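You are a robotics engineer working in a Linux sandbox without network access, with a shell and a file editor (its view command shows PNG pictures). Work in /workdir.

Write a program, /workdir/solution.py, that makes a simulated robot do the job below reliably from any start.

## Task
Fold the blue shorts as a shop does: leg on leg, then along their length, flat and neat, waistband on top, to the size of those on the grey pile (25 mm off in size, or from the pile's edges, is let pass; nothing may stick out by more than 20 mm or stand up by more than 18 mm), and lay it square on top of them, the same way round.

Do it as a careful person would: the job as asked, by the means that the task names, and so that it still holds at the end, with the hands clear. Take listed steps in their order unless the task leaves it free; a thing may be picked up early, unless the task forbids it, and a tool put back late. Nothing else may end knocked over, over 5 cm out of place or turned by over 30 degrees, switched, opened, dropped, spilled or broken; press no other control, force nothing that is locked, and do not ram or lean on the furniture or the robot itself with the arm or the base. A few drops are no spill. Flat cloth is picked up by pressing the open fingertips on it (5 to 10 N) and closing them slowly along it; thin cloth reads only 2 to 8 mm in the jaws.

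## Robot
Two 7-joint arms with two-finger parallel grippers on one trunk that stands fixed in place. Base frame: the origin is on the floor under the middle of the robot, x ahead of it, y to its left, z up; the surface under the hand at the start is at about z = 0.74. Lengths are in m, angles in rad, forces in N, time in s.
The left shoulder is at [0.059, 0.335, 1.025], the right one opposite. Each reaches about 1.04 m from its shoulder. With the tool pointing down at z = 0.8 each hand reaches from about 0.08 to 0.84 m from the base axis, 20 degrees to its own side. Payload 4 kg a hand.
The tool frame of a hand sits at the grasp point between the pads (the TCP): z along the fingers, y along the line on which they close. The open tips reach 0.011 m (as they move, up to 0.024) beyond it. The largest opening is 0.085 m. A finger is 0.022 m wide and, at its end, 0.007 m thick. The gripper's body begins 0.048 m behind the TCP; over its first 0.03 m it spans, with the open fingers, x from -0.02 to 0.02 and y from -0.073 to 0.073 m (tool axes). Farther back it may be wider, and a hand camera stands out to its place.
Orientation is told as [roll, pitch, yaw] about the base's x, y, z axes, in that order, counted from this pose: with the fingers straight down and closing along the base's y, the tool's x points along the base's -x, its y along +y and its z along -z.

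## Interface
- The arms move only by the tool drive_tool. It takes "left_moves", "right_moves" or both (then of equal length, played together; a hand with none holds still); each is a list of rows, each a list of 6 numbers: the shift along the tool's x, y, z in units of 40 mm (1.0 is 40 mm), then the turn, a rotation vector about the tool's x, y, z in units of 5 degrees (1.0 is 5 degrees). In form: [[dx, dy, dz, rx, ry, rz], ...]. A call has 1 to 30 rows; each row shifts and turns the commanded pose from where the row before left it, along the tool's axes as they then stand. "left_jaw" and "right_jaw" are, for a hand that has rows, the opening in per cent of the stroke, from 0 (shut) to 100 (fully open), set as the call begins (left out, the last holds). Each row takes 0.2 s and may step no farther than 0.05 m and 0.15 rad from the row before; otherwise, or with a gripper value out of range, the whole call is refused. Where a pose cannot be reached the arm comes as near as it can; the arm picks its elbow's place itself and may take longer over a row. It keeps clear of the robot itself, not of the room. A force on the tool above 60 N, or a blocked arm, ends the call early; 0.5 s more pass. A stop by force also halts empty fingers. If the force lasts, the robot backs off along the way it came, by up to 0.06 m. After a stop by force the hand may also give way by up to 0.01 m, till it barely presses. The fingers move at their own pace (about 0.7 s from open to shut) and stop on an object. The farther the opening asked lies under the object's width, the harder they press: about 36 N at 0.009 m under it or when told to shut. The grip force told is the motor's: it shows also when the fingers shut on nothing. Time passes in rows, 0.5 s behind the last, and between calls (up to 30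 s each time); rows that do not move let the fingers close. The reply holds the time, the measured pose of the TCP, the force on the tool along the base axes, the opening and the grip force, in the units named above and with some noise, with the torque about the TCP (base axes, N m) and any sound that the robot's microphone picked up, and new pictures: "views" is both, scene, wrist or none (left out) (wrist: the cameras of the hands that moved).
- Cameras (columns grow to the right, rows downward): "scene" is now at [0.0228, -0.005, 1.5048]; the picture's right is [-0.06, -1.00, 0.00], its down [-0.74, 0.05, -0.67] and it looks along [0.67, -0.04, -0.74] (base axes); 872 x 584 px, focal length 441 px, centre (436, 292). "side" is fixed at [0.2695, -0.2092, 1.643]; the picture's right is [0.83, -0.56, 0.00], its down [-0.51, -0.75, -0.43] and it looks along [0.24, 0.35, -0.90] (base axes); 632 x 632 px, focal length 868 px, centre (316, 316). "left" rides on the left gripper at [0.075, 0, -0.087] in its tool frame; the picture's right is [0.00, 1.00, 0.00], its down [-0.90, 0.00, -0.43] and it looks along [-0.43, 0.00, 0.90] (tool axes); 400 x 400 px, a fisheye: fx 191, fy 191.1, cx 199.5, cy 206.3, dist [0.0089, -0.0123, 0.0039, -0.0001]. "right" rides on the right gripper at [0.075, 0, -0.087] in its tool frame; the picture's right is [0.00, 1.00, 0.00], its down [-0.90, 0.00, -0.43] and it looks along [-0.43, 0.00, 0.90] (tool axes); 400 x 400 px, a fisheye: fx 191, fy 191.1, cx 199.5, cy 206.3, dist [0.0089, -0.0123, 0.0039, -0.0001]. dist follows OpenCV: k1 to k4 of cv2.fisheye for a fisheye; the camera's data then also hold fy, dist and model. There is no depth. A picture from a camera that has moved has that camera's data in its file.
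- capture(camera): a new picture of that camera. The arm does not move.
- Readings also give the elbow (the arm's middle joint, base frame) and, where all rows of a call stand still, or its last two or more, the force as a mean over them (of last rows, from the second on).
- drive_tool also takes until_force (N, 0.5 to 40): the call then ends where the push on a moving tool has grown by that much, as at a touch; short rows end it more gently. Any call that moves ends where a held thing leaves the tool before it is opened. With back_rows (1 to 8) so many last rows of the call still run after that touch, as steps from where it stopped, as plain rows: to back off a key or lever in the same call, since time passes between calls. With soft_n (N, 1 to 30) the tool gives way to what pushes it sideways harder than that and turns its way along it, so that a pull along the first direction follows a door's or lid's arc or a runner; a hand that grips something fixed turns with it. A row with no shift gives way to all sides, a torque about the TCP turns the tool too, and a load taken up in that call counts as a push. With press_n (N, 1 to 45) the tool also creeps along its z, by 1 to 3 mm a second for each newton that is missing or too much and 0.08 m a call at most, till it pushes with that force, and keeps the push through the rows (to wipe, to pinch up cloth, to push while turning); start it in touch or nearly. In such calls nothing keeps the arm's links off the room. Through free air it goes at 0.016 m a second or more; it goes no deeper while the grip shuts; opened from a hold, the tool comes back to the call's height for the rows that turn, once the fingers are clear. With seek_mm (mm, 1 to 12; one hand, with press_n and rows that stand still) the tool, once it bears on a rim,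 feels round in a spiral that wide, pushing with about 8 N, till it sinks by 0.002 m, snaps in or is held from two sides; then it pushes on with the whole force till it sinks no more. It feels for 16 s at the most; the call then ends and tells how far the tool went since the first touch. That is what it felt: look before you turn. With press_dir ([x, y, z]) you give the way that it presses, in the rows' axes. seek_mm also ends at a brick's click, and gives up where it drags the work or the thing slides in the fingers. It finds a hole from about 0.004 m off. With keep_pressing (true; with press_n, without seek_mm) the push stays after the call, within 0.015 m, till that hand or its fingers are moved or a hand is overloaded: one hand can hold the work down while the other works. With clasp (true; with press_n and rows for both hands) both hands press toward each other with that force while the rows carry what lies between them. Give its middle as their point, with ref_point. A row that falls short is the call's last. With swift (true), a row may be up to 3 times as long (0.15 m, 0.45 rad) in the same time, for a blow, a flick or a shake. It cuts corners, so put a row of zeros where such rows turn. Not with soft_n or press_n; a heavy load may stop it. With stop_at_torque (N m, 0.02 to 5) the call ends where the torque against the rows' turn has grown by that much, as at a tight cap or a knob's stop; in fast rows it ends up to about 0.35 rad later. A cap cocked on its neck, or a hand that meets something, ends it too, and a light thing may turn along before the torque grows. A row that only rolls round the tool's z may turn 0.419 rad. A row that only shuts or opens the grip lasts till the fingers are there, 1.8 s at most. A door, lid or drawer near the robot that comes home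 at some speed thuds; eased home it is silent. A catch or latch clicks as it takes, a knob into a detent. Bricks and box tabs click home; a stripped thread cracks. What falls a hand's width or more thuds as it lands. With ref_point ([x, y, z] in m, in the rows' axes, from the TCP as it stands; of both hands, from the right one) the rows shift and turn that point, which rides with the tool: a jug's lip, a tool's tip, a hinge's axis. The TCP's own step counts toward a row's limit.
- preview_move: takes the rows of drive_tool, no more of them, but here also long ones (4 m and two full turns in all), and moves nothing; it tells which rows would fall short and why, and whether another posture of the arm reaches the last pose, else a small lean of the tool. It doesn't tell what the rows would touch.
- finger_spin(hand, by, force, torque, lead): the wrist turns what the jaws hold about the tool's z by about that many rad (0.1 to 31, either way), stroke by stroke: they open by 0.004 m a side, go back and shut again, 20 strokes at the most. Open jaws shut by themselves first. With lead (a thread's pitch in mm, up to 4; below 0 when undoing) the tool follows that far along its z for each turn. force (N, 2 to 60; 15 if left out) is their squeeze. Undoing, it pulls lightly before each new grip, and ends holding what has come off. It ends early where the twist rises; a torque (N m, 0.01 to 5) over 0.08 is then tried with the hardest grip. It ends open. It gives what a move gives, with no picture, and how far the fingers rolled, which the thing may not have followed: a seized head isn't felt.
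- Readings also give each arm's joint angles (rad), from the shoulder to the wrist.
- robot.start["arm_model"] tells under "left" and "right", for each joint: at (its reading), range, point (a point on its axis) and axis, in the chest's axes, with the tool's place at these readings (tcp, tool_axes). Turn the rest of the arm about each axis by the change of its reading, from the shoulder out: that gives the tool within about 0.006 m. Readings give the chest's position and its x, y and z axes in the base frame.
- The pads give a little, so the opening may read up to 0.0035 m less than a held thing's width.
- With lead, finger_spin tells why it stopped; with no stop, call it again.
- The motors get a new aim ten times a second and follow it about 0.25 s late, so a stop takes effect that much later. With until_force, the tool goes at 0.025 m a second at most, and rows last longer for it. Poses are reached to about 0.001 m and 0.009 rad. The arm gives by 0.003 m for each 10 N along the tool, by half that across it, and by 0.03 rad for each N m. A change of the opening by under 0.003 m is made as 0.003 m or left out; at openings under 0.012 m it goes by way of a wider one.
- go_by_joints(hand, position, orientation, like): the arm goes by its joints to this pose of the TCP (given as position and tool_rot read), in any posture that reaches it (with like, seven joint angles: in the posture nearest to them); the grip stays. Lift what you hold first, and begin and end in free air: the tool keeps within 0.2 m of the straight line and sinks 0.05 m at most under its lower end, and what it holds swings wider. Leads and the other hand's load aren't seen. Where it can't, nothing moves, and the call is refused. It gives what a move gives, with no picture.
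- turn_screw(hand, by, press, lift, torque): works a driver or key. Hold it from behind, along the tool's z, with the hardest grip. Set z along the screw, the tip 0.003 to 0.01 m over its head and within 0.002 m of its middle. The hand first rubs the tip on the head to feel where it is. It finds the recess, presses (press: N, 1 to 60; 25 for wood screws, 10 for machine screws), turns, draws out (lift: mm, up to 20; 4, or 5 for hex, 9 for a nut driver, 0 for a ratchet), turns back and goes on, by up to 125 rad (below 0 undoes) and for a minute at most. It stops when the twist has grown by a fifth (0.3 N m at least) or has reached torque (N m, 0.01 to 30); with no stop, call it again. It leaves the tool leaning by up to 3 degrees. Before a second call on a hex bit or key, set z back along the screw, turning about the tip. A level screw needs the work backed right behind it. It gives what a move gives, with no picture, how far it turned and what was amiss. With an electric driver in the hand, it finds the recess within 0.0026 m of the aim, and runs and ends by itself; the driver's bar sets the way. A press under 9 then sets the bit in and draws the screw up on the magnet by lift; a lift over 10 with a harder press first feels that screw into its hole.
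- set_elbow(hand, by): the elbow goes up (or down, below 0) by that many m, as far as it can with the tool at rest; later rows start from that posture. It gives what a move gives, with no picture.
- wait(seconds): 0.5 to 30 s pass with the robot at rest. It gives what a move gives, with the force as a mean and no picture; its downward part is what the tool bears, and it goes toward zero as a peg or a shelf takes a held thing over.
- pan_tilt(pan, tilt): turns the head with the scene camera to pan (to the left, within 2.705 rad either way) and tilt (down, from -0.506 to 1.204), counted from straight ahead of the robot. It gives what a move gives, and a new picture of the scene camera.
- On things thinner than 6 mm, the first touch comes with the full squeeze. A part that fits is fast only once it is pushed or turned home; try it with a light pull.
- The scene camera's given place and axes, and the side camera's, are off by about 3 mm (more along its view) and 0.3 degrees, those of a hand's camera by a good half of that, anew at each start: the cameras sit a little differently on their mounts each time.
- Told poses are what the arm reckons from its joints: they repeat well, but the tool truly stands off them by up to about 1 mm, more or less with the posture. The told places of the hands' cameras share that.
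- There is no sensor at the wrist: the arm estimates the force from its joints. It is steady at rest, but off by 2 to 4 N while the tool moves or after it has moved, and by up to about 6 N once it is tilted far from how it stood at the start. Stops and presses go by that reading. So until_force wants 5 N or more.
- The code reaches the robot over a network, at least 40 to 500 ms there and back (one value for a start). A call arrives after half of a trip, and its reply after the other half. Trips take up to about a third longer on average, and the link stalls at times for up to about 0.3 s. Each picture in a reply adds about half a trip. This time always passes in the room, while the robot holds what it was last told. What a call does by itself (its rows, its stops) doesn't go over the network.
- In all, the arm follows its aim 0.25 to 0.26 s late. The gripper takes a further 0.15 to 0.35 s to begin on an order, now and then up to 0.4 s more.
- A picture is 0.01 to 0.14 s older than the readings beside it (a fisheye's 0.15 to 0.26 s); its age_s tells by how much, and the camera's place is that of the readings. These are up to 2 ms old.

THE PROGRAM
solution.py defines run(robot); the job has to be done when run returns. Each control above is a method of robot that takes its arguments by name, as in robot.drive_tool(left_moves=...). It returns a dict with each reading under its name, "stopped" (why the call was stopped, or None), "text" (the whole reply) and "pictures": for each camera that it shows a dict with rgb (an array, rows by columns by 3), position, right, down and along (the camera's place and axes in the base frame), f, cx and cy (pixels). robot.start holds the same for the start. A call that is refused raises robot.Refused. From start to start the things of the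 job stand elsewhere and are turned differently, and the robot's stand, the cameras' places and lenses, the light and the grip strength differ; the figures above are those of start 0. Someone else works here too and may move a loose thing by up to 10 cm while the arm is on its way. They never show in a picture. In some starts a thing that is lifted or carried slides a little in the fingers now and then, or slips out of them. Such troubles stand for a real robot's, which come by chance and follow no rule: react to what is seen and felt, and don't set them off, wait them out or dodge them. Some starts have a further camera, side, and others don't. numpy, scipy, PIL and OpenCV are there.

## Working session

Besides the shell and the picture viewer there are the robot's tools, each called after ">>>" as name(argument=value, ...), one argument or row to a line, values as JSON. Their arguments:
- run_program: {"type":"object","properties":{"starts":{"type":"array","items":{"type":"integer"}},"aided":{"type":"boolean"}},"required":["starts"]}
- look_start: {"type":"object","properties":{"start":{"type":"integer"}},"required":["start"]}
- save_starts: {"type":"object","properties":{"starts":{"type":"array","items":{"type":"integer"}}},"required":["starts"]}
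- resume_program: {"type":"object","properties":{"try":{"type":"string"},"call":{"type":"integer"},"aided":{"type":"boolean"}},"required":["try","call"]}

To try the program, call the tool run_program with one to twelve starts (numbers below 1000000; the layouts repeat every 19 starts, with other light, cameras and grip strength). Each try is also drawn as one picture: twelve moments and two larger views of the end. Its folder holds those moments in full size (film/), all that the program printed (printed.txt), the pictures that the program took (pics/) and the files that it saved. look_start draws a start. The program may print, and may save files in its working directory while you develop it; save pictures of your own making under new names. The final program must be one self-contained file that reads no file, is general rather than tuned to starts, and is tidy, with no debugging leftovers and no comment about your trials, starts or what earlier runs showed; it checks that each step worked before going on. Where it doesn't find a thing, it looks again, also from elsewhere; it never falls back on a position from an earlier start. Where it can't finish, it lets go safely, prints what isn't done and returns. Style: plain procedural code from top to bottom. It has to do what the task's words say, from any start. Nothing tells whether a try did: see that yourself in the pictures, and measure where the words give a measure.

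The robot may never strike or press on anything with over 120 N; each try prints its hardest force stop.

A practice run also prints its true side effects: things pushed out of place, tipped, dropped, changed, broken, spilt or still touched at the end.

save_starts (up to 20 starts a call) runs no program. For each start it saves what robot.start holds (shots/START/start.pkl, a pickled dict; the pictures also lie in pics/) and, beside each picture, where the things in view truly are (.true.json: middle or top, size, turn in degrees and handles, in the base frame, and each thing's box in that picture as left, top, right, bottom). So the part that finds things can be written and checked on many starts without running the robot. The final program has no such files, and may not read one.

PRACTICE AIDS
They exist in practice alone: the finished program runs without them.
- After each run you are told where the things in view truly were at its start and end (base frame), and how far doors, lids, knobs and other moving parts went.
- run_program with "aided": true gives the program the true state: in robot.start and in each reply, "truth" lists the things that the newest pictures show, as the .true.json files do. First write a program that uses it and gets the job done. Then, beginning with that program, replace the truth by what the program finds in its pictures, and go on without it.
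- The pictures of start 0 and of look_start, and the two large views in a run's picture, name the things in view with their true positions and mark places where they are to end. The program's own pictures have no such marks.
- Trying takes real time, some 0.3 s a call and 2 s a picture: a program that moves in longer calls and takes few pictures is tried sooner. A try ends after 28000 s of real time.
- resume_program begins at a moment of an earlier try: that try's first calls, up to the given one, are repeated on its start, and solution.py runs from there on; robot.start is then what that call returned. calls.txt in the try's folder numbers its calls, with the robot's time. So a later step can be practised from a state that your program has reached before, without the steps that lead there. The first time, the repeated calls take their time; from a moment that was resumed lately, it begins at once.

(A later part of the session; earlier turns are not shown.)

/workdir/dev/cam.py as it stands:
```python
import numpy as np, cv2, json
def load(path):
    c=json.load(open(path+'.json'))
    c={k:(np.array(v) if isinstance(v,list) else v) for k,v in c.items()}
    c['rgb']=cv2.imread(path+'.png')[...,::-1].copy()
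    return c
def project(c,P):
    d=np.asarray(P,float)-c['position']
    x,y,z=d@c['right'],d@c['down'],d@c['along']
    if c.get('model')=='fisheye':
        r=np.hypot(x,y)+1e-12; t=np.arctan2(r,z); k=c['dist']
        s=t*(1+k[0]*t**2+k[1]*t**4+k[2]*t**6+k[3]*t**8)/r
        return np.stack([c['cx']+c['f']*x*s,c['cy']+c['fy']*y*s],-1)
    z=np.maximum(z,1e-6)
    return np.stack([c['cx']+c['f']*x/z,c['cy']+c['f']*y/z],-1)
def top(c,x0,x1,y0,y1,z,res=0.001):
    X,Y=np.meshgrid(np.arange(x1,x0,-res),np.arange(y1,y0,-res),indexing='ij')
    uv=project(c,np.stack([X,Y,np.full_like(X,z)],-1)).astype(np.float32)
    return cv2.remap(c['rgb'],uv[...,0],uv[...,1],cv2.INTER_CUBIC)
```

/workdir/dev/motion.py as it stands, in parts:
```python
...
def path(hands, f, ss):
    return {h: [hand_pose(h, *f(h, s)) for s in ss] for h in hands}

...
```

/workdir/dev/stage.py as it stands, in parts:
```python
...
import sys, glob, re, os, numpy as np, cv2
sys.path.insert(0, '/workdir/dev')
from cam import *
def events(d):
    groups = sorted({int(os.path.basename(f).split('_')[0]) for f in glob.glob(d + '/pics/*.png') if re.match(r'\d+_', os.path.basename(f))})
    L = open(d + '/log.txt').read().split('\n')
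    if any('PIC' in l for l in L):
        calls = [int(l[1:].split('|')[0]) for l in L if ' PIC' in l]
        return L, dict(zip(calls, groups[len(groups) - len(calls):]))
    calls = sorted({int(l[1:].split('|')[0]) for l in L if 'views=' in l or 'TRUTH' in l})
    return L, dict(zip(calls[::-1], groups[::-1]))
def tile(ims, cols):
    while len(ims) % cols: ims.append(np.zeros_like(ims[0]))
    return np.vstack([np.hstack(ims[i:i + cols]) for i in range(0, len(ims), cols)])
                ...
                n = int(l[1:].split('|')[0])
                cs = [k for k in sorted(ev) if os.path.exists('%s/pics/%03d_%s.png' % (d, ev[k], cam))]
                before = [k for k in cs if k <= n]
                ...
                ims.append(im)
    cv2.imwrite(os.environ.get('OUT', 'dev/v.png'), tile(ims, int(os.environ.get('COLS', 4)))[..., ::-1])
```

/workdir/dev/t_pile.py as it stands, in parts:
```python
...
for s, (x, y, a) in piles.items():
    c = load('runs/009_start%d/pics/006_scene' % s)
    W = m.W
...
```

>>> run_program(
  starts=[2,10,11,12,13,14,17,9,3,0,1,16],
  aided=true,
)

```text
start 2: the program ran to its end; ended at 27 s after 9 calls; force stops 0; side effects: none; picture: runs/010_start2/film.png
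truly, at the start (base frame, m): blue shorts middle [0.489, -0.59, 0.769], its own corners (two of the hem, then the upper outer ends) [[0.514, -0.498, 0.748], [0.404, -0.538, 0.741], [0.502, -0.666, 0.742], [0.563, -0.524, 0.745]], the middle of its top edge [0.599, -0.624, 0.742], 20% lying open
truly, at the end (base frame, m): blue shorts middle [0.489, -0.59, 0.769], its own corners (two of the hem, then the upper outer ends) [[0.514, -0.498, 0.748], [0.404, -0.538, 0.741], [0.502, -0.666, 0.742], [0.563, -0.524, 0.745]], the middle of its top edge [0.599, -0.624, 0.742], 20% lying open

start 10: the program ran to its end; ended at 27 s after 8 calls; force stops 0; side effects: none; picture: runs/010_start10/film.png
truly, at the start (base frame, m): blue shorts middle [0.677, -0.214, 0.769], its own corners (two of the hem, then the upper outer ends) [[0.609, -0.148, 0.748], [0.591, -0.264, 0.741], [0.75, -0.239, 0.742], [0.655, -0.118, 0.745]], the middle of its top edge [0.76, -0.134, 0.742], 20% lying open
truly, at the end (base frame, m): blue shorts middle [0.677, -0.214, 0.769], its own corners (two of the hem, then the upper outer ends) [[0.609, -0.148, 0.748], [0.591, -0.264, 0.741], [0.75, -0.239, 0.742], [0.655, -0.118, 0.745]], the middle of its top edge [0.76, -0.134, 0.742], 20% lying open; folded grey shorts middle [0.711, -0.601, 0.764], turned -96.0 degrees; folded grey shorts middle [0.703, -0.606, 0.748], turned -98.0 degrees

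start 11: the program ran to its end; ended at 24 s after 8 calls; force stops 0; side effects: none; picture: runs/010_start11/film.png
truly, at the start (base frame, m): blue shorts middle [0.554, -0.176, 0.769], its own corners (two of the hem, then the upper outer ends) [[0.484, -0.112, 0.748], [0.47, -0.229, 0.741], [0.628, -0.199, 0.742], [0.529, -0.081, 0.745]], the middle of its top edge [0.634, -0.093, 0.742], 20% lying open
truly, at the end (base frame, m): blue shorts middle [0.554, -0.176, 0.769], its own corners (two of the hem, then the upper outer ends) [[0.484, -0.112, 0.748], [0.47, -0.229, 0.741], [0.628, -0.199, 0.742], [0.529, -0.081, 0.745]], the middle of its top edge [0.634, -0.093, 0.742], 20% lying open; folded grey shorts middle [0.648, -0.611, 0.764], turned -98.0 degrees; folded grey shorts middle [0.642, -0.614, 0.748], turned -101.0 degrees

start 12: the program ran to its end; ended at 27 s after 8 calls; force stops 0; side effects: none; picture: runs/010_start12/film.png
truly, at the start (base frame, m): blue shorts middle [0.649, -0.239, 0.769], its own corners (two of the hem, then the upper outer ends) [[0.574, -0.181, 0.748], [0.569, -0.298, 0.741], [0.724, -0.257, 0.742], [0.617, -0.146, 0.745]], the middle of its top edge [0.723, -0.151, 0.742], 20% lying open
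truly, at the end (base frame, m): blue shorts middle [0.649, -0.239, 0.769], its own corners (two of the hem, then the upper outer ends) [[0.574, -0.181, 0.748], [0.569, -0.298, 0.741], [0.724, -0.257, 0.742], [0.617, -0.146, 0.745]], the middle of its top edge [0.723, -0.151, 0.742], 20% lying open; folded grey shorts middle [0.638, -0.619, 0.764], turned -107.0 degrees; folded grey shorts middle [0.637, -0.618, 0.748], turned -110.0 degrees

start 13: the program ran to its end; ended at 26 s after 8 calls; force stops 0; side effects: none; picture: runs/010_start13/film.png
truly, at the start (base frame, m): blue shorts middle [0.589, 0.291, 0.769], its own corners (two of the hem, then the upper outer ends) [[0.551, 0.378, 0.748], [0.491, 0.278, 0.741], [0.646, 0.24, 0.742], [0.605, 0.389, 0.745]], the middle of its top edge [0.696, 0.334, 0.742], 20% lying open; folded grey shorts middle [0.643, -0.095, 0.764], turned -84.0 degrees; folded grey shorts middle [0.638, -0.106, 0.748], turned -87.0 degrees
truly, at the end (base frame, m): blue shorts middle [0.589, 0.291, 0.769], its own corners (two of the hem, then the upper outer ends) [[0.551, 0.378, 0.748], [0.491, 0.278, 0.741], [0.646, 0.24, 0.742], [0.605, 0.389, 0.745]], the middle of its top edge [0.696, 0.334, 0.742], 20% lying open; folded grey shorts middle [0.643, -0.095, 0.764], turned -84.0 degrees; folded grey shorts middle [0.638, -0.106, 0.748], turned -87.0 degrees

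start 14: the program ran to its end; ended at 26 s after 8 calls; force stops 0; side effects: none; picture: runs/010_start14/film.png
truly, at the start (base frame, m): blue shorts middle [0.608, -0.139, 0.769], its own corners (two of the hem, then the upper outer ends) [[0.55, -0.063, 0.748], [0.516, -0.176, 0.741], [0.676, -0.174, 0.742], [0.6, -0.04, 0.745]], the middle of its top edge [0.702, -0.071, 0.742], 20% lying open; folded grey shorts middle [0.689, -0.47, 0.764], turned -66.0 degrees; folded grey shorts middle [0.677, -0.468, 0.748], turned -68.0 degrees
truly, at the end (base frame, m): blue shorts middle [0.608, -0.139, 0.769], its own corners (two of the hem, then the upper outer ends) [[0.55, -0.063, 0.748], [0.516, -0.176, 0.741], [0.676, -0.174, 0.742], [0.6, -0.04, 0.745]], the middle of its top edge [0.702, -0.071, 0.742], 20% lying open; folded grey shorts middle [0.689, -0.47, 0.764], turned -66.0 degrees; folded grey shorts middle [0.677, -0.468, 0.748], turned -68.0 degrees

start 17: the program ran to its end; ended at 25 s after 8 calls; force stops 0; side effects: none; picture: runs/010_start17/film.png
truly, at the start (base frame, m): blue shorts middle [0.494, 0.295, 0.769], its own corners (two of the hem, then the upper outer ends) [[0.444, 0.376, 0.748], [0.398, 0.268, 0.741], [0.558, 0.252, 0.742], [0.497, 0.394, 0.745]], the middle of its top edge [0.594, 0.351, 0.742], 20% lying open; folded grey shorts middle [0.475, -0.107, 0.764], turned -112.0 degrees; folded grey shorts middle [0.477, -0.103, 0.748], turned -115.0 degrees
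truly, at the end (base frame, m): blue shorts middle [0.494, 0.295, 0.769], its own corners (two of the hem, then the upper outer ends) [[0.444, 0.376, 0.748], [0.398, 0.268, 0.741], [0.558, 0.252, 0.742], [0.497, 0.394, 0.745]], the middle of its top edge [0.594, 0.351, 0.742], 20% lying open; folded grey shorts middle [0.475, -0.107, 0.764], turned -112.0 degrees; folded grey shorts middle [0.477, -0.103, 0.748], turned -115.0 degrees

start 9: the program ran to its end; ended at 28 s after 8 calls; force stops 0; side effects: none; picture: runs/010_start9/film.png
truly, at the start (base frame, m): blue shorts middle [0.575, 0.184, 0.769], its own corners (two of the hem, then the upper outer ends) [[0.542, 0.274, 0.748], [0.476, 0.177, 0.741], [0.629, 0.13, 0.742], [0.597, 0.281, 0.745]], the middle of its top edge [0.684, 0.22, 0.742], 20% lying open; folded grey shorts middle [0.588, -0.185, 0.764], turned -79.0 degrees; folded grey shorts middle [0.585, -0.191, 0.748], turned -82.0 degrees
truly, at the end (base frame, m): blue shorts middle [0.575, 0.184, 0.769], its own corners (two of the hem, then the upper outer ends) [[0.542, 0.274, 0.748], [0.476, 0.177, 0.741], [0.629, 0.13, 0.742], [0.597, 0.281, 0.745]], the middle of its top edge [0.684, 0.22, 0.742], 20% lying open; folded grey shorts middle [0.588, -0.185, 0.764], turned -79.0 degrees; folded grey shorts middle [0.585, -0.191, 0.748], turned -82.0 degrees

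start 3: the program ran to its end; ended at 30 s after 8 calls; force stops 0; side effects: none; picture: runs/010_start3/film.png
truly, at the start (base frame, m): blue shorts middle [0.528, -0.225, 0.769], its own corners (two of the hem, then the upper outer ends) [[0.457, -0.162, 0.748], [0.444, -0.278, 0.741], [0.602, -0.248, 0.742], [0.502, -0.13, 0.745]], the middle of its top edge [0.608, -0.142, 0.742], 20% lying open
truly, at the end (base frame, m): blue shorts middle [0.528, -0.225, 0.769], its own corners (two of the hem, then the upper outer ends) [[0.457, -0.162, 0.748], [0.444, -0.278, 0.741], [0.602, -0.248, 0.742], [0.502, -0.13, 0.745]], the middle of its top edge [0.608, -0.142, 0.742], 20% lying open; succulent middle [0.945, -1.06, 0.792], turned -90.0 degrees

start 0: the program ran to its end; ended at 24 s after 8 calls; force stops 0; side effects: none; picture: runs/010_start0/film.png
truly, at the start (base frame, m): blue shorts middle [0.492, -0.053, 0.769], its own corners (two of the hem, then the upper outer ends) [[0.429, 0.019, 0.748], [0.402, -0.095, 0.741], [0.562, -0.084, 0.742], [0.478, 0.045, 0.745]], the middle of its top edge [0.581, 0.02, 0.742], 20% lying open; folded grey shorts middle [0.49, -0.463, 0.764], turned -97.0 degrees; folded grey shorts middle [0.483, -0.467, 0.748], turned -100.0 degrees
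truly, at the end (base frame, m): blue shorts middle [0.492, -0.053, 0.769], its own corners (two of the hem, then the upper outer ends) [[0.429, 0.019, 0.748], [0.402, -0.095, 0.741], [0.562, -0.084, 0.742], [0.478, 0.045, 0.745]], the middle of its top edge [0.581, 0.02, 0.742], 20% lying open; folded grey shorts middle [0.49, -0.463, 0.764], turned -97.0 degrees; folded grey shorts middle [0.483, -0.467, 0.748], turned -100.0 degrees

start 1: the program ran to its end; ended at 26 s after 8 calls; force stops 0; side effects: none; picture: runs/010_start1/film.png
truly, at the start (base frame, m): blue shorts middle [0.49, -0.052, 0.769], its own corners (two of the hem, then the upper outer ends) [[0.419, 0.011, 0.748], [0.407, -0.106, 0.741], [0.564, -0.074, 0.742], [0.463, 0.043, 0.745]], the middle of its top edge [0.569, 0.032, 0.742], 20% lying open; folded grey shorts middle [0.601, -0.548, 0.764], turned -71.0 degrees; folded grey shorts middle [0.593, -0.55, 0.748], turned -73.0 degrees
truly, at the end (base frame, m): blue shorts middle [0.49, -0.052, 0.769], its own corners (two of the hem, then the upper outer ends) [[0.419, 0.011, 0.748], [0.407, -0.106, 0.741], [0.564, -0.074, 0.742], [0.463, 0.043, 0.745]], the middle of its top edge [0.569, 0.032, 0.742], 20% lying open; folded grey shorts middle [0.601, -0.548, 0.764], turned -71.0 degrees; folded grey shorts middle [0.593, -0.55, 0.748], turned -73.0 degrees

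start 16: the program ran to its end; ended at 26 s after 8 calls; force stops 0; side effects: none; picture: runs/010_start16/film.png
truly, at the start (base frame, m): blue shorts middle [0.608, -0.16, 0.769], its own corners (two of the hem, then the upper outer ends) [[0.578, -0.069, 0.748], [0.509, -0.164, 0.741], [0.661, -0.216, 0.742], [0.633, -0.064, 0.745]], the middle of its top edge [0.719, -0.127, 0.742], 20% lying open; folded grey shorts middle [0.646, -0.542, 0.764], turned -101.0 degrees; folded grey shorts middle [0.641, -0.544, 0.748], turned -104.0 degrees
truly, at the end (base frame, m): blue shorts middle [0.608, -0.16, 0.769], its own corners (two of the hem, then the upper outer ends) [[0.578, -0.069, 0.748], [0.509, -0.164, 0.741], [0.661, -0.216, 0.742], [0.633, -0.064, 0.745]], the middle of its top edge [0.719, -0.127, 0.742], 20% lying open; folded grey shorts middle [0.646, -0.542, 0.764], turned -101.0 degrees; folded grey shorts middle [0.641, -0.544, 0.748], turned -104.0 degrees
```

```bash
cd /workdir; grep -h PILE runs/010_start*/log.txt | sed 's/np.float64//g' | cut -c1-220; python3 - <<'EOF'
import numpy as np
piles = {0:(.49,-.463,-97),1:(.601,-.548,-71),3:(.586,-.747,-105),4:(.409,-.483,-91),5:(.597,-.554,-82),6:(.504,-.535,-70),7:(.455,-.498,-98),8:(.564,-.405,-100),9:(.588,-.185,-79),10:(.711,-.601,-96),11:(.648,-.611,-98),12:(.638,-.619,-107),13:(.643,-.095,-84),14:(.689,-.47,-66),15:(.646,-.5,-66),16:(.646,-.542,-101),17:(.475,-.107,-112),18:(.618,-.442,-90)}
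L=np.array([.059,.335,1.025])
for s,(x,y,a) in piles.items():
    a=np.radians(a+90); R=np.array([[np.cos(a),-np.sin(a)],[np.sin(a),np.cos(a)]])
    f=lambda u,v,z: np.linalg.norm(np.array([*(R@[u,v]+[x,y]),z])-L)
    print(s, 'near-left %.3f  mid-left(z.93) %.3f  far-left(z1.02) %.3f  far-left(z.78) %.3f'%(f(-.125,.14,.775), f(0,.14,.93), f(.125,.14,1.02), f(.125,.14,.78)))
EOF
```

```text
[4| 17.9|  17] PILE {'a': (-0.008726646259971648), 'near': (0.26936978084176194), 'left': (0.5563090558909498)} [0.491, -0.042] [0.48, -0.445, -0.106] 0.32475373
[4| 18.4|  17] PILE {'a': (0.0), 'near': (0.2714438237119901), 'left': (0.5451180278442833)} [0.489, -0.045] [0.609, -0.535, 0.352] 0.34520018
[4| 20.0|  21] PILE {'a': (-0.008726646259971648), 'near': (0.472630311628887), 'left': (0.45089594603475946)} [0.677, -0.213] [0.7, -0.592, -0.091] 0.35107607
[4| 17.6|  17] PILE {'a': (0.0), 'near': (0.3764830357142761), 'left': (0.4470260714285694)} [0.562, -0.171] [0.65, -0.604, -0.131] 0.35997704
[4| 20.5|  24] PILE {'a': (-0.008726646259971648), 'near': (0.37868294308725725), 'left': (0.40079659788640776)} [0.659, -0.243] [0.635, -0.619, -0.307] 0.2749118
[4| 18.4|  18] PILE {'a': (0.0), 'near': (0.3191069627532582), 'left': (0.9016866318676442)} [0.585, 0.3] [0.631, -0.087, 0.112] 0.27888313
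[4| 18.5|  21] PILE {'a': (0.0), 'near': (0.4190953383458619), 'left': (0.48832902255638977)} [0.593, -0.142] [0.691, -0.458, 0.443] 0.3208387
[4| 19.5|  18] PILE {'a': (0.0), 'near': (0.3181042296072476), 'left': (0.4459867405169502)} [0.608, -0.156] [0.638, -0.53, -0.187] 0.3596108
[4| 18.0|  19] PILE {'a': (0.0), 'near': (0.2202008623787325), 'left': (0.8925738411785826)} [0.494, 0.299] [0.473, -0.106, -0.425] 0.27514592
[5| 20.4|  23] PILE {'a': (-0.7941248096574199), 'near': (0.47199677041977206), 'left': (0.5501969272161261)} [0.487, -0.583] [0.692, -0.824, -0.785] 0.1710111
[4| 20.4|  19] PILE {'a': (0.0), 'near': (0.2723601545439349), 'left': (0.3489853855199042)} [0.53, -0.217] [0.78, -1.105, 0.737] 0.285914
[4| 19.7|  17] PILE {'a': (0.008726646259971648), 'near': (0.31725358846180907), 'left': (0.7818302924453898)} [0.566, 0.189] [0.583, -0.176, 0.184] 0.29838938
0 near-left 0.763  mid-left(z.93) 0.803  far-left(z1.02) 0.884  far-left(z.78) 0.918
1 near-left 0.912  mid-left(z.93) 0.905  far-left(z1.02) 0.939  far-left(z.78) 0.970
3 near-left 1.046  mid-left(z.93) 1.106  far-left(z1.02) 1.194  far-left(z.78) 1.219
4 near-left 0.756  mid-left(z.93) 0.770  far-left(z1.02) 0.831  far-left(z.78) 0.866
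5 near-left 0.899  mid-left(z.93) 0.917  far-left(z1.02) 0.975  far-left(z.78) 1.005
6 near-left 0.867  mid-left(z.93) 0.844  far-left(z1.02) 0.865  far-left(z.78) 0.899
7 near-left 0.778  mid-left(z.93) 0.815  far-left(z1.02) 0.893  far-left(z.78) 0.926
8 near-left 0.751  mid-left(z.93) 0.807  far-left(z1.02) 0.903  far-left(z.78) 0.935
9 near-left 0.610  mid-left(z.93) 0.638  far-left(z1.02) 0.721  far-left(z.78) 0.761
10 near-left 0.985  mid-left(z.93) 1.043  far-left(z1.02) 1.132  far-left(z.78) 1.158
11 near-left 0.960  mid-left(z.93) 1.015  far-left(z1.02) 1.103  far-left(z.78) 1.130
12 near-left 0.963  mid-left(z.93) 1.032  far-left(z1.02) 1.132  far-left(z.78) 1.158
13 near-left 0.594  mid-left(z.93) 0.646  far-left(z1.02) 0.747  far-left(z.78) 0.786
14 near-left 0.896  mid-left(z.93) 0.892  far-left(z1.02) 0.930  far-left(z.78) 0.962
15 near-left 0.900  mid-left(z.93) 0.889  far-left(z1.02) 0.920  far-left(z.78) 0.952
16 near-left 0.903  mid-left(z.93) 0.966  far-left(z1.02) 1.061  far-left(z.78) 1.089
17 near-left 0.507  mid-left(z.93) 0.571  far-left(z1.02) 0.686  far-left(z.78) 0.728
18 near-left 0.810  mid-left(z.93) 0.853  far-left(z1.02) 0.935  far-left(z.78) 0.966
```

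View /workdir/runs/010_start2/film.png

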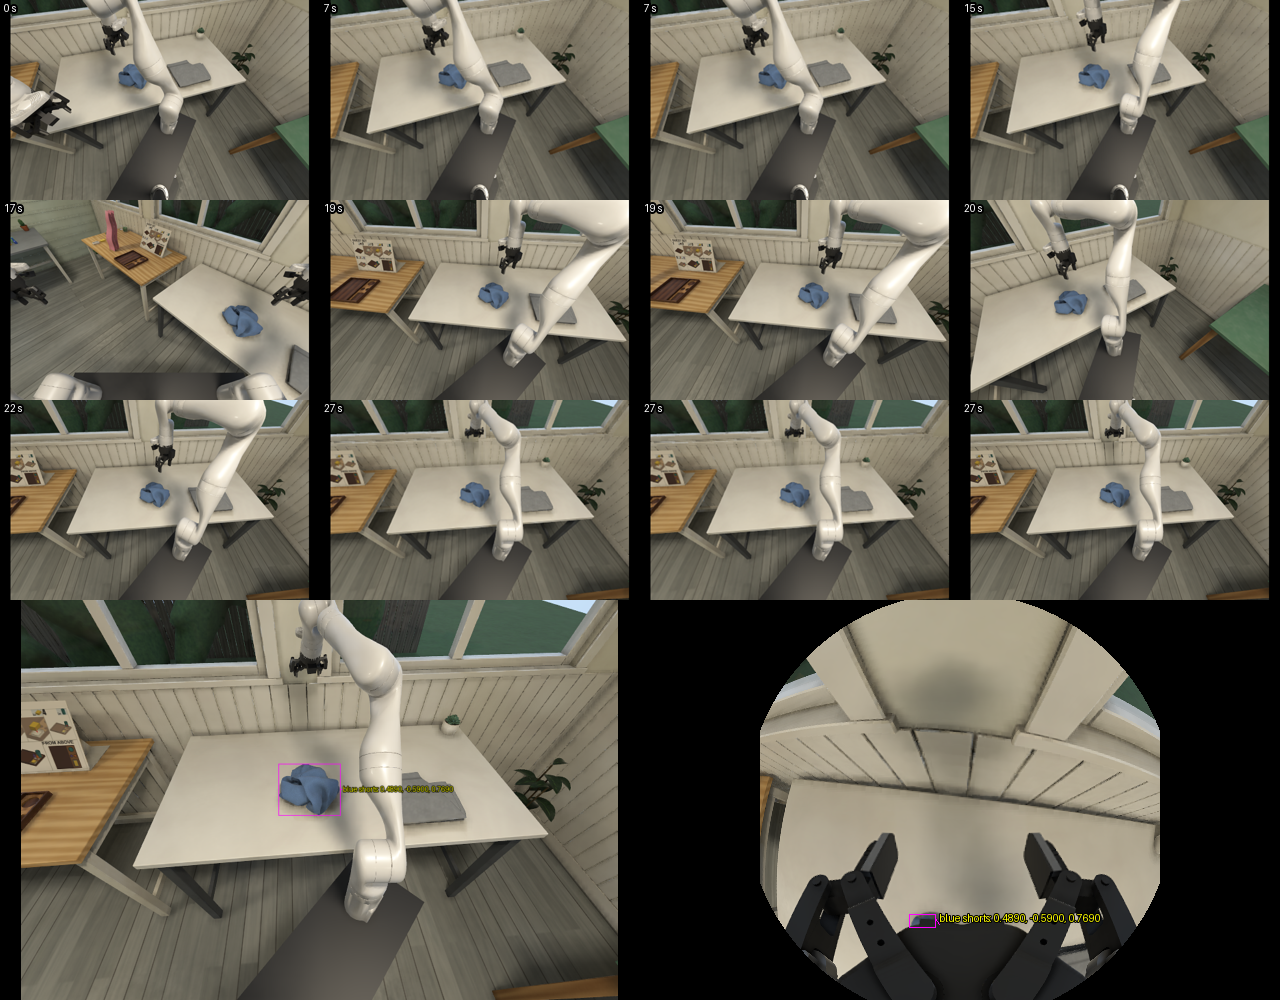

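```bash
cd /workdir; for s in 0 18 1 4 6 5 7; do echo "== $s $(grep SETUP runs/009_start$s/log.txt | cut -c24-110)"; grep -B1 -E "STATE waist|HALF" runs/009_start$s/log.txt | grep TRUTH | cut -c1-170; done
python3 - <<'EOF'
import sys; sys.path.insert(0,'/workdir/dev')
from stage import *
ims=[]
for s in (0,4,7):
    d='runs/009_start%d'%s; L,ev=events(d)
    n=[int(l[1:].split('|')[0]) for l in L if 'FLAT' in l][0]
    ks=[k for k in sorted(ev) if k>n][:3]
    for h in ('left','right'):
        for k in ks:
            c=load('%s/pics/%03d_%s'%(d,ev[k],h))
            im=cv2.resize(c['rgb'][120:320,100:300],None,fx=1.5,fy=1.5,interpolation=cv2.INTER_CUBIC)
            cv2.putText(im,'%d %s #%d'%(s,h,k),(4,18),0,0.6,(255,0,0),2); ims.append(im)
cv2.imwrite('dev/v.png',tile(ims,6)[...,::-1])
EOF
```

```text
== 0 release': 0, 'swing': False, 'f1': 0, 'carry': 0, 'w': 0.04, 'inset': 0.012} {'a': np.f
[51|130.7|1377]    TRUTH 0.771 0.89 [[0.834, 0.335, 0.741], [0.812, -0.219, 0.746], [0.371, -0.059, 0.762], [0.383, 0.229, 0.752]] [0.389, 0.084, 0.759]
[60|158.8|1666]    TRUTH 0.777 0.47 [[0.789, -0.185, 0.755], [0.809, -0.224, 0.742], [0.365, -0.056, 0.76], [0.38, -0.064, 0.758]] [0.391, 0.081, 0.746]
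== 18 release': 0, 'swing': False, 'f1': 1, 'carry': 2, 'w': 0.036, 'inset': 0.02} {'a': np.f
[49|129.3|1236]    TRUTH 0.766 0.91 [[0.829, -0.149, 0.747], [0.825, 0.324, 0.741], [0.446, 0.25, 0.751], [0.44, -0.061, 0.748]] [0.416, 0.097, 0.743]
[68|173.7|1644]    TRUTH 0.8 0.37 [[0.855, -0.114, 0.76], [0.91, 0.096, 0.743], [0.498, -0.011, 0.751], [0.67, -0.12, 0.759]] [0.524, -0.011, 0.741]
== 1 release': 0, 'swing': True, 'f1': 2, 'carry': 0, 'w': 0.04, 'inset': 0.012} {'a': np.fl
[71|171.4|1906]    TRUTH 0.763 0.93 [[0.822, -0.227, 0.747], [0.83, 0.355, 0.751], [0.371, 0.21, 0.751], [0.37, -0.114, 0.752]] [0.351, 0.055, 0.741]
[90|218.6|2122]    TRUTH 0.796 0.61 [[0.798, -0.231, 0.747], [0.724, 0.105, 0.741], [0.492, 0.03, 0.747], [0.363, -0.052, 0.766]] [0.354, 0.114, 0.746]
== 4 release': 1, 'swing': True, 'f1': 0, 'carry': 1, 'w': 0.036, 'inset': 0.02} {'a': np.fl
[56|142.1|1480]    TRUTH 0.771 0.92 [[0.822, 0.342, 0.741], [0.831, -0.228, 0.749], [0.382, -0.098, 0.752], [0.381, 0.202, 0.757]] [0.38, 0.062, 0.749]
[66|168.1|1775]    TRUTH 0.782 0.45 [[0.794, -0.214, 0.751], [0.827, -0.235, 0.746], [0.376, -0.099, 0.756], [0.394, -0.103, 0.775]] [0.383, 0.034, 0.761]
== 6 release': 1, 'swing': True, 'f1': 1, 'carry': 0, 'w': 0.05, 'inset': 0.02} {'a': np.flo
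[53|135.1|1432]    TRUTH 0.763 0.91 [[0.803, 0.292, 0.742], [0.825, -0.258, 0.743], [0.377, -0.136, 0.752], [0.37, 0.186, 0.753]] [0.376, 0.031, 0.745]
[74|180.6|1945]    TRUTH 0.782 0.36 [[0.858, -0.037, 0.75], [0.642, 0.027, 0.743], [0.556, -0.065, 0.748], [0.405, -0.097, 0.757]] [0.428, 0.041, 0.747]
== 5 release': 1, 'swing': False, 'f1': 2, 'carry': 1, 'w': 0.036, 'inset': 0.02} {'a': np.f
[43|115.9|1139]    TRUTH 0.769 0.92 [[0.897, -0.272, 0.75], [0.886, 0.308, 0.744], [0.448, 0.145, 0.761], [0.451, -0.149, 0.752]] [0.419, -0.001, 0.742]
[66|174.5|1688]    TRUTH 0.794 0.6 [[0.829, -0.29, 0.751], [0.771, 0.134, 0.741], [0.569, -0.046, 0.759], [0.434, -0.074, 0.759]] [0.442, 0.068, 0.751]
== 7 release': 2, 'swing': False, 'f1': 0, 'carry': 2, 'w': 0.05, 'inset': 0.02} {'a': np.fl
[82|202.2|2148]    TRUTH 0.769 0.88 [[0.813, 0.321, 0.757], [0.725, -0.184, 0.753], [0.355, -0.106, 0.749], [0.37, 0.21, 0.751]] [0.371, 0.048, 0.756]
[91|230.0|2277]    TRUTH 0.789 0.45 [[0.718, -0.191, 0.788], [0.724, -0.172, 0.742], [0.356, -0.096, 0.748], [0.359, -0.099, 0.767]] [0.365, 0.051, 0.745]Traceback (most recent call last):
  File "<stdin>", line 10, in <module>
  File "/workdir/dev/cam.py", line 3, in load
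    c=json.load(open(path+'.json'))
                ~~~~^^^^^^^^^^^^^^
FileNotFoundError: [Errno 2] No such file or directory: 'runs/009_start7/pics/113_left.json'
```

View /workdir/dev/v.png

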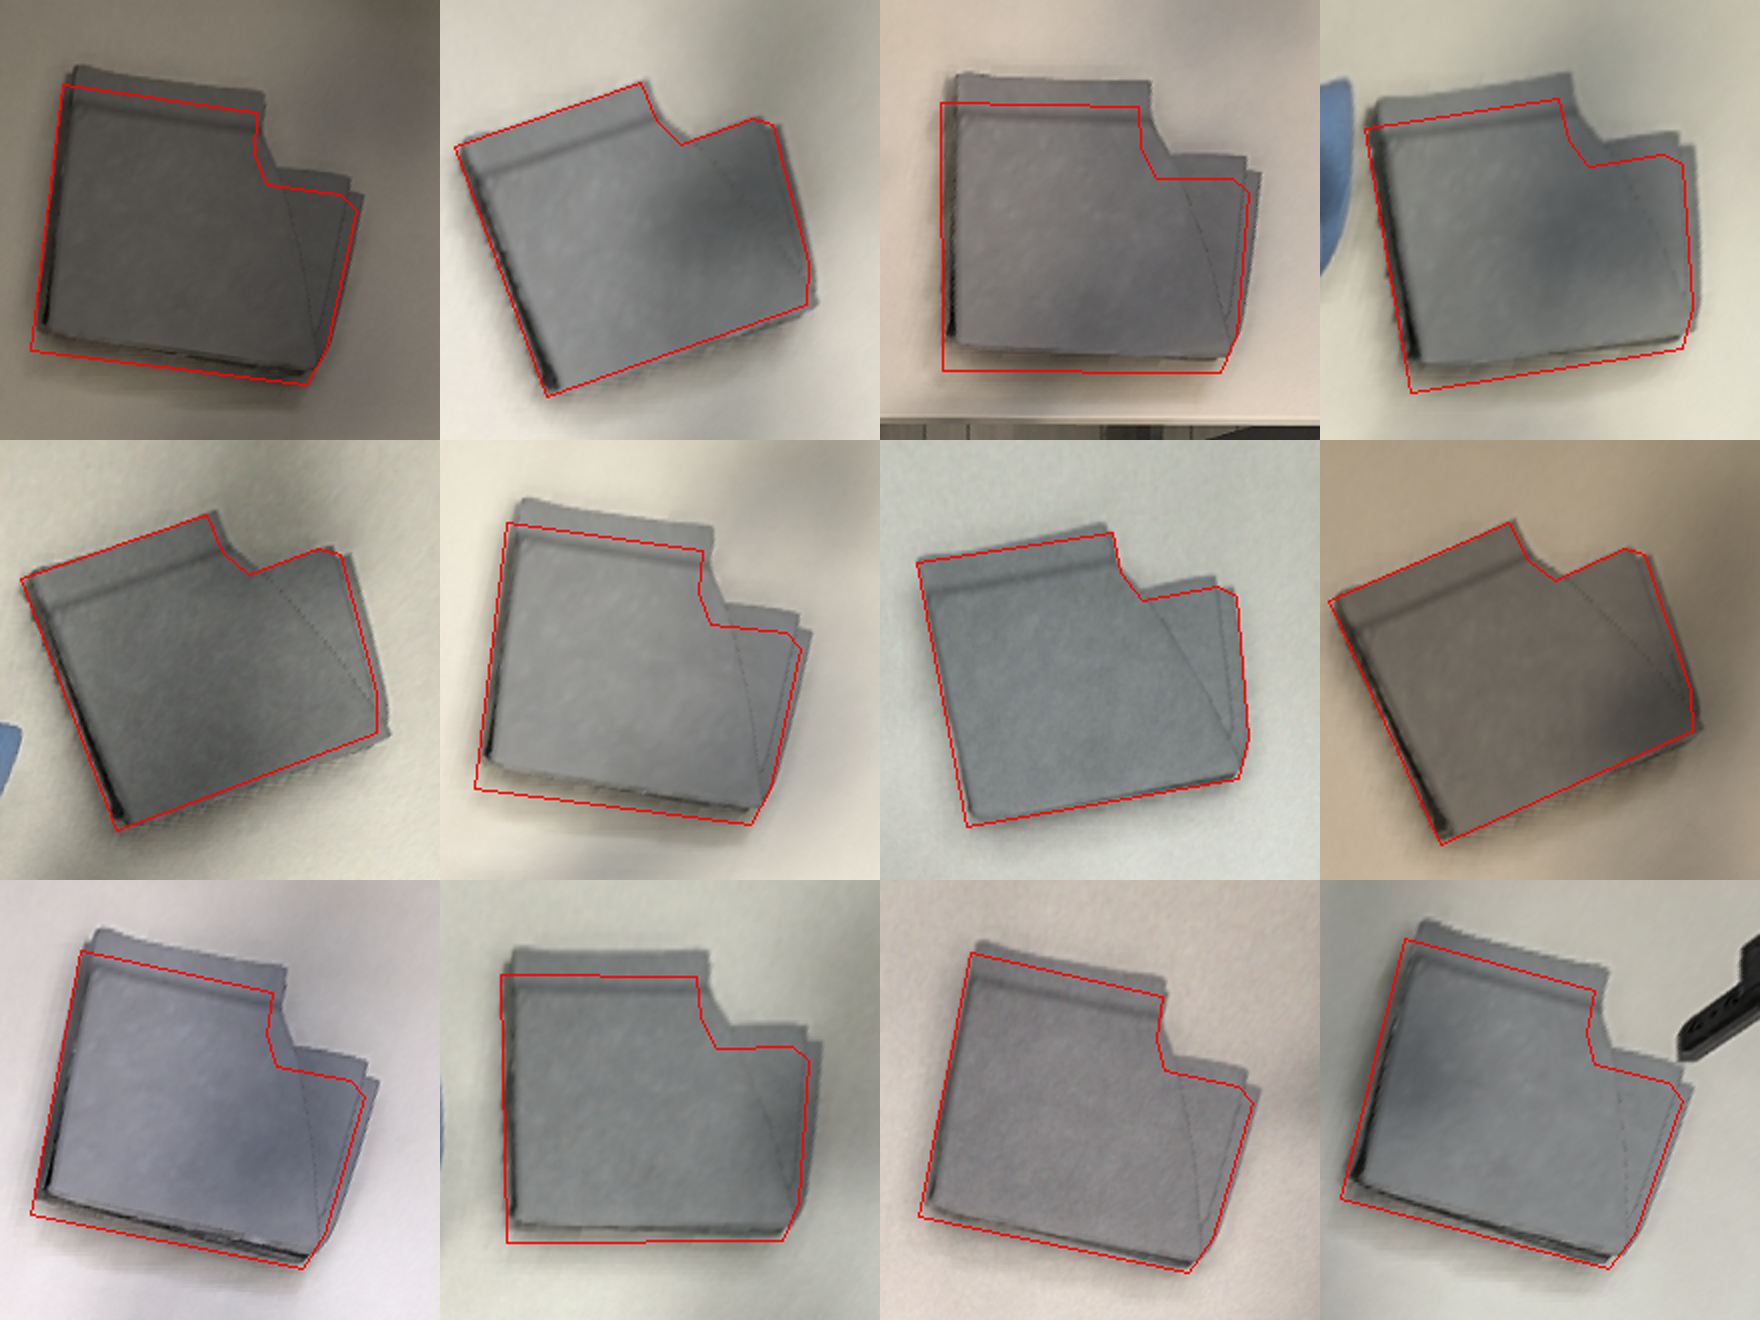

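```bash
cd /workdir; python3 - <<'EOF'
import sys; sys.path.insert(0,'/workdir/dev')
from stage import *
ims=[]
for s in (0,4,7):
    d='runs/009_start%d'%s
    both=sorted(int(os.path.basename(f)[:3]) for f in glob.glob(d+'/pics/*left.png') if os.path.exists(f.replace('left','right')))
    print(s,both)
    ks=both[-5:-2] if s!=7 else both[-3:]
    for h in ('left','right'):
        for k in ks:
            c=load('%s/pics/%03d_%s'%(d,k,h))
            im=cv2.resize(c['rgb'][130:310,110:290],(300,300),interpolation=cv2.INTER_CUBIC)
            cv2.putText(im,'%d %s #%d'%(s,h,k),(4,18),0,0.6,(255,0,0),2); ims.append(im)
cv2.imwrite('dev/v.png',tile(ims,6)[...,::-1])
EOF
```

```text
0 [0, 55, 59, 67, 70, 74, 78, 82, 86]
4 [0, 44, 61, 65, 74, 77, 81, 86, 89, 93]
7 [0, 92, 95, 102, 105, 108, 112]
```

View /workdir/dev/v.png

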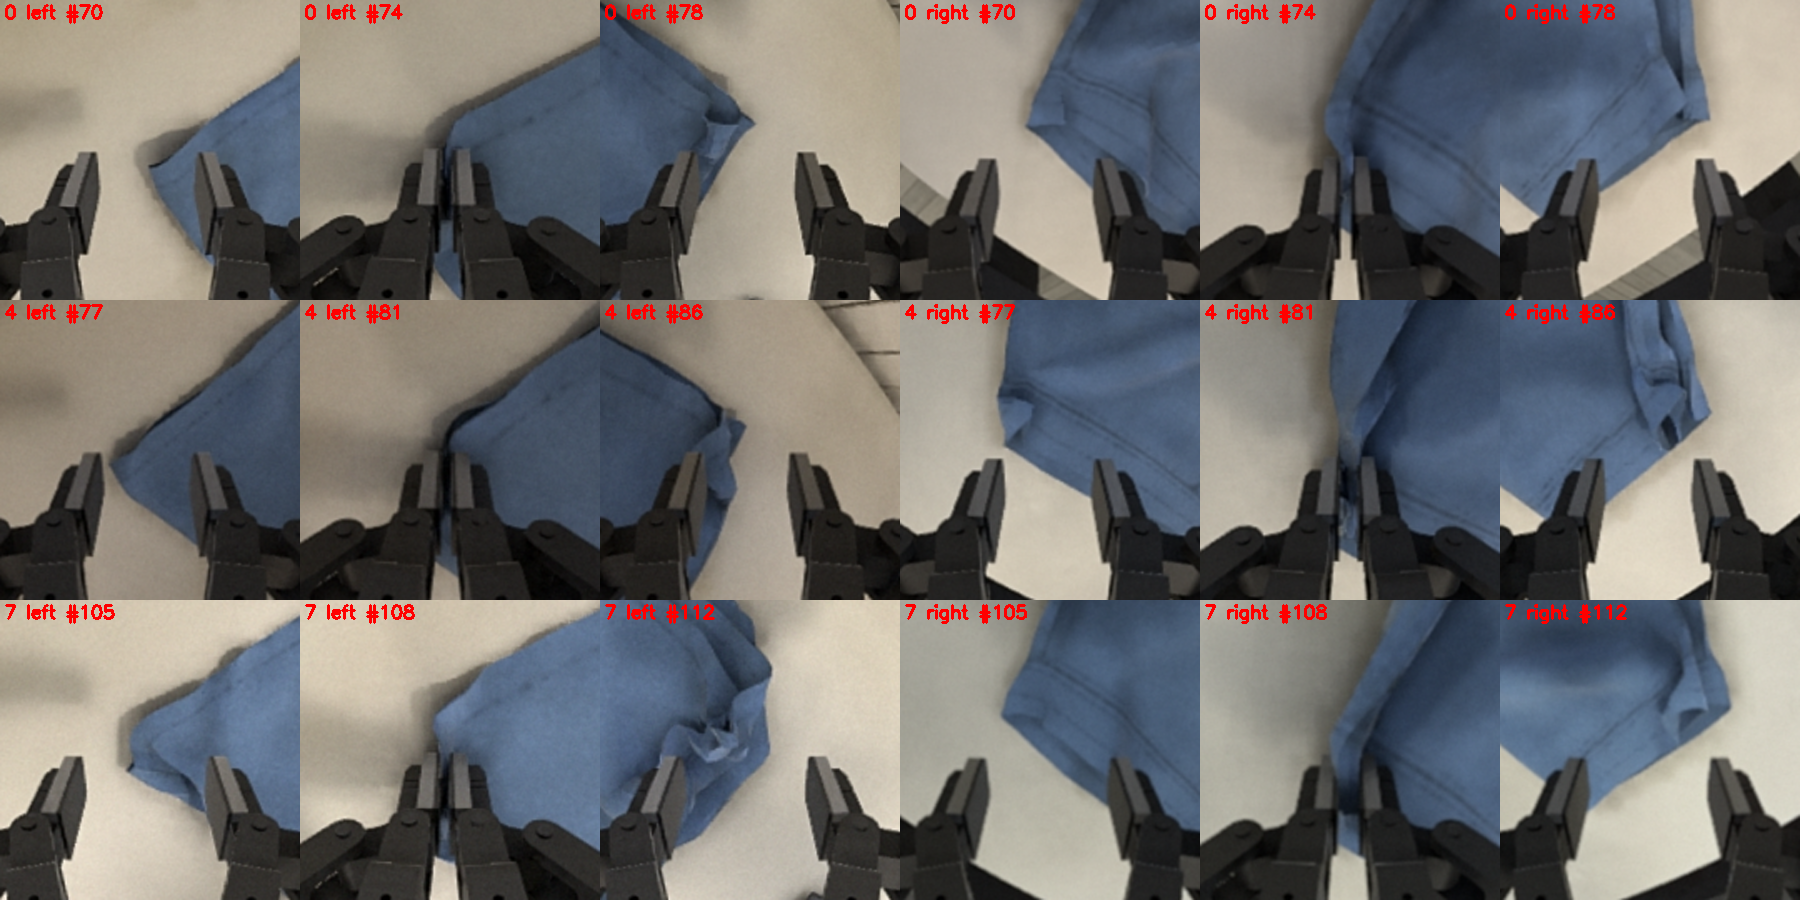

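```bash
cd /workdir; HALF=0.42 PX=300 COLS=6 python3 dev/stage.py 009 "STATE (wide|hems)" scene 0 0,1,4,5,6,7,8,15,16,18; HALF=0.42 PX=260 COLS=7 OUT=dev/v2.png python3 dev/stage.py 009 "\] tip" scene 0 0,1,4,5,6,7,8,15,16,18; sed -n 5,22p runs/009_start3/log.txt | cut -c1-200
```

```text
[4| 19.8|  27] SETUP {'release': 2, 'swing': False, 'f1': 2, 'carry': 1, 'w': 0.04, 'inset': 0.012} {'a': np.float64(0.0), 'near': np.float64(0.27259226240539003), 'left': np.float64(0.349205046257357
[5| 21.2|  30]   drive 1 swift=True views=scene  ('l', [0.38, 0.57, 1.08, 0.0, 0.0, 0.0], [0.7, -1.4, -0.6], 0.0853, [-1.4, -1.3, 0.2]) ('r', [0.38, -0.57, 1.08, 0.0, 0.0, 0.0], [0.2, 1.7, -0.4], 0.08
[5| 21.2|  30]    TRUTH 0.829 0.2 [[0.457, -0.162, 0.748], [0.444, -0.278, 0.741], [0.602, -0.248, 0.742], [0.502, -0.13, 0.745]] [0.608, -0.142, 0.742]
[5| 21.2|  30] STATE None 0.048 [0.667, -0.218, 2.464] 0.37783772
[6| 25.3|  36]   drive 11 left_ja=59 swift=True views=wrist  ('l', [0.537, -0.217, 0.91, 0.2, 0.0, 0.0], [1.8, -1.2, 0.6], 0.0505, [0.8, -0.7, -1.1])
[6| 25.3|  36]    TRUTH 0.829 0.2 [[0.457, -0.162, 0.748], [0.444, -0.278, 0.741], [0.602, -0.248, 0.742], [0.502, -0.13, 0.745]] [0.608, -0.142, 0.742]
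[6| 25.3|  36] pinch ('left', [0.531, -0.217], [0.531, -0.217])
[7| 27.0|  49]   drive 3   ('l', [0.537, -0.217, 0.825, 0.2, 0.0, 0.0], [1.2, -1.1, -0.3], 0.0505, [0.7, -0.7, -1.2])
[8| 28.2|  73]   drive 2 press_n=3  ('l', [0.537, -0.216, 0.819, 0.193, 0.003, 0.002], [1.0, -0.8, 0.1], 0.0505, [0.7, -0.7, -1.2])
[9| 34.0| 188]   drive 1 press_n=3 left_ja=0  ('l', [0.542, -0.216, 0.797, 0.196, 0.0, 0.002], [1.1, -1.9, 1.6], 0.0003, [0.7, -0.7, -1.2])
[9| 34.0| 188] LOST missed
[10| 35.7| 224]   drive 1 left_ja=47 right_j=47  ('l', [0.542, -0.216, 0.797, 0.196, 0.0, 0.002], [1.3, -1.0, 1.4], 0.0403, [0.7, -0.7, -1.2]) ('r', [0.38, -0.57, 1.08, 0.0, 0.0, 0.0], [1.0, 0.7, -1.7
[11| 36.9| 244]   drive 2   ('l', [0.534, -0.217, 0.886, 0.196, 0.0, 0.002], [3.3, -1.7, 0.3], 0.0403, [0.8, -0.7, -1.1]) ('r', [0.38, -0.57, 1.17, 0.0, 0.0, 0.0], [0.2, -0.7, 0.2], 0.04, [-1.4, -1.3,
[12| 40.5| 257]   drive 10 swift=True views=scene  ('l', [0.38, 0.57, 1.08, 0.0, 0.0, 0.0], [0.6, -0.8, 0.5], 0.0403, [-1.4, -1.2, 0.3]) ('r', [0.38, -0.57, 1.08, 0.0, 0.0, 0.0], [0.0, 1.7, -0.7], 0.0
[12| 40.5| 257]    TRUTH 0.821 0.2 [[0.458, -0.164, 0.748], [0.444, -0.28, 0.741], [0.602, -0.249, 0.742], [0.503, -0.132, 0.745]] [0.609, -0.146, 0.742]
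[12| 40.5| 257] STATE wide 0.051 [0.684, -0.235, 2.448] 0.39114836
[13| 44.8| 263]   drive 11 left_ja=59 swift=True views=wrist  ('l', [0.552, -0.228, 0.91, 0.32, -0.0, -0.0], [1.7, -1.3, 0.3], 0.0505, [0.8, -0.7, -1.2])
[13| 44.8| 263]    TRUTH 0.821 0.2 [[0.458, -0.164, 0.748], [0.444, -0.28, 0.741], [0.602, -0.249, 0.742], [0.503, -0.132, 0.745]] [0.609, -0.146, 0.742]
```

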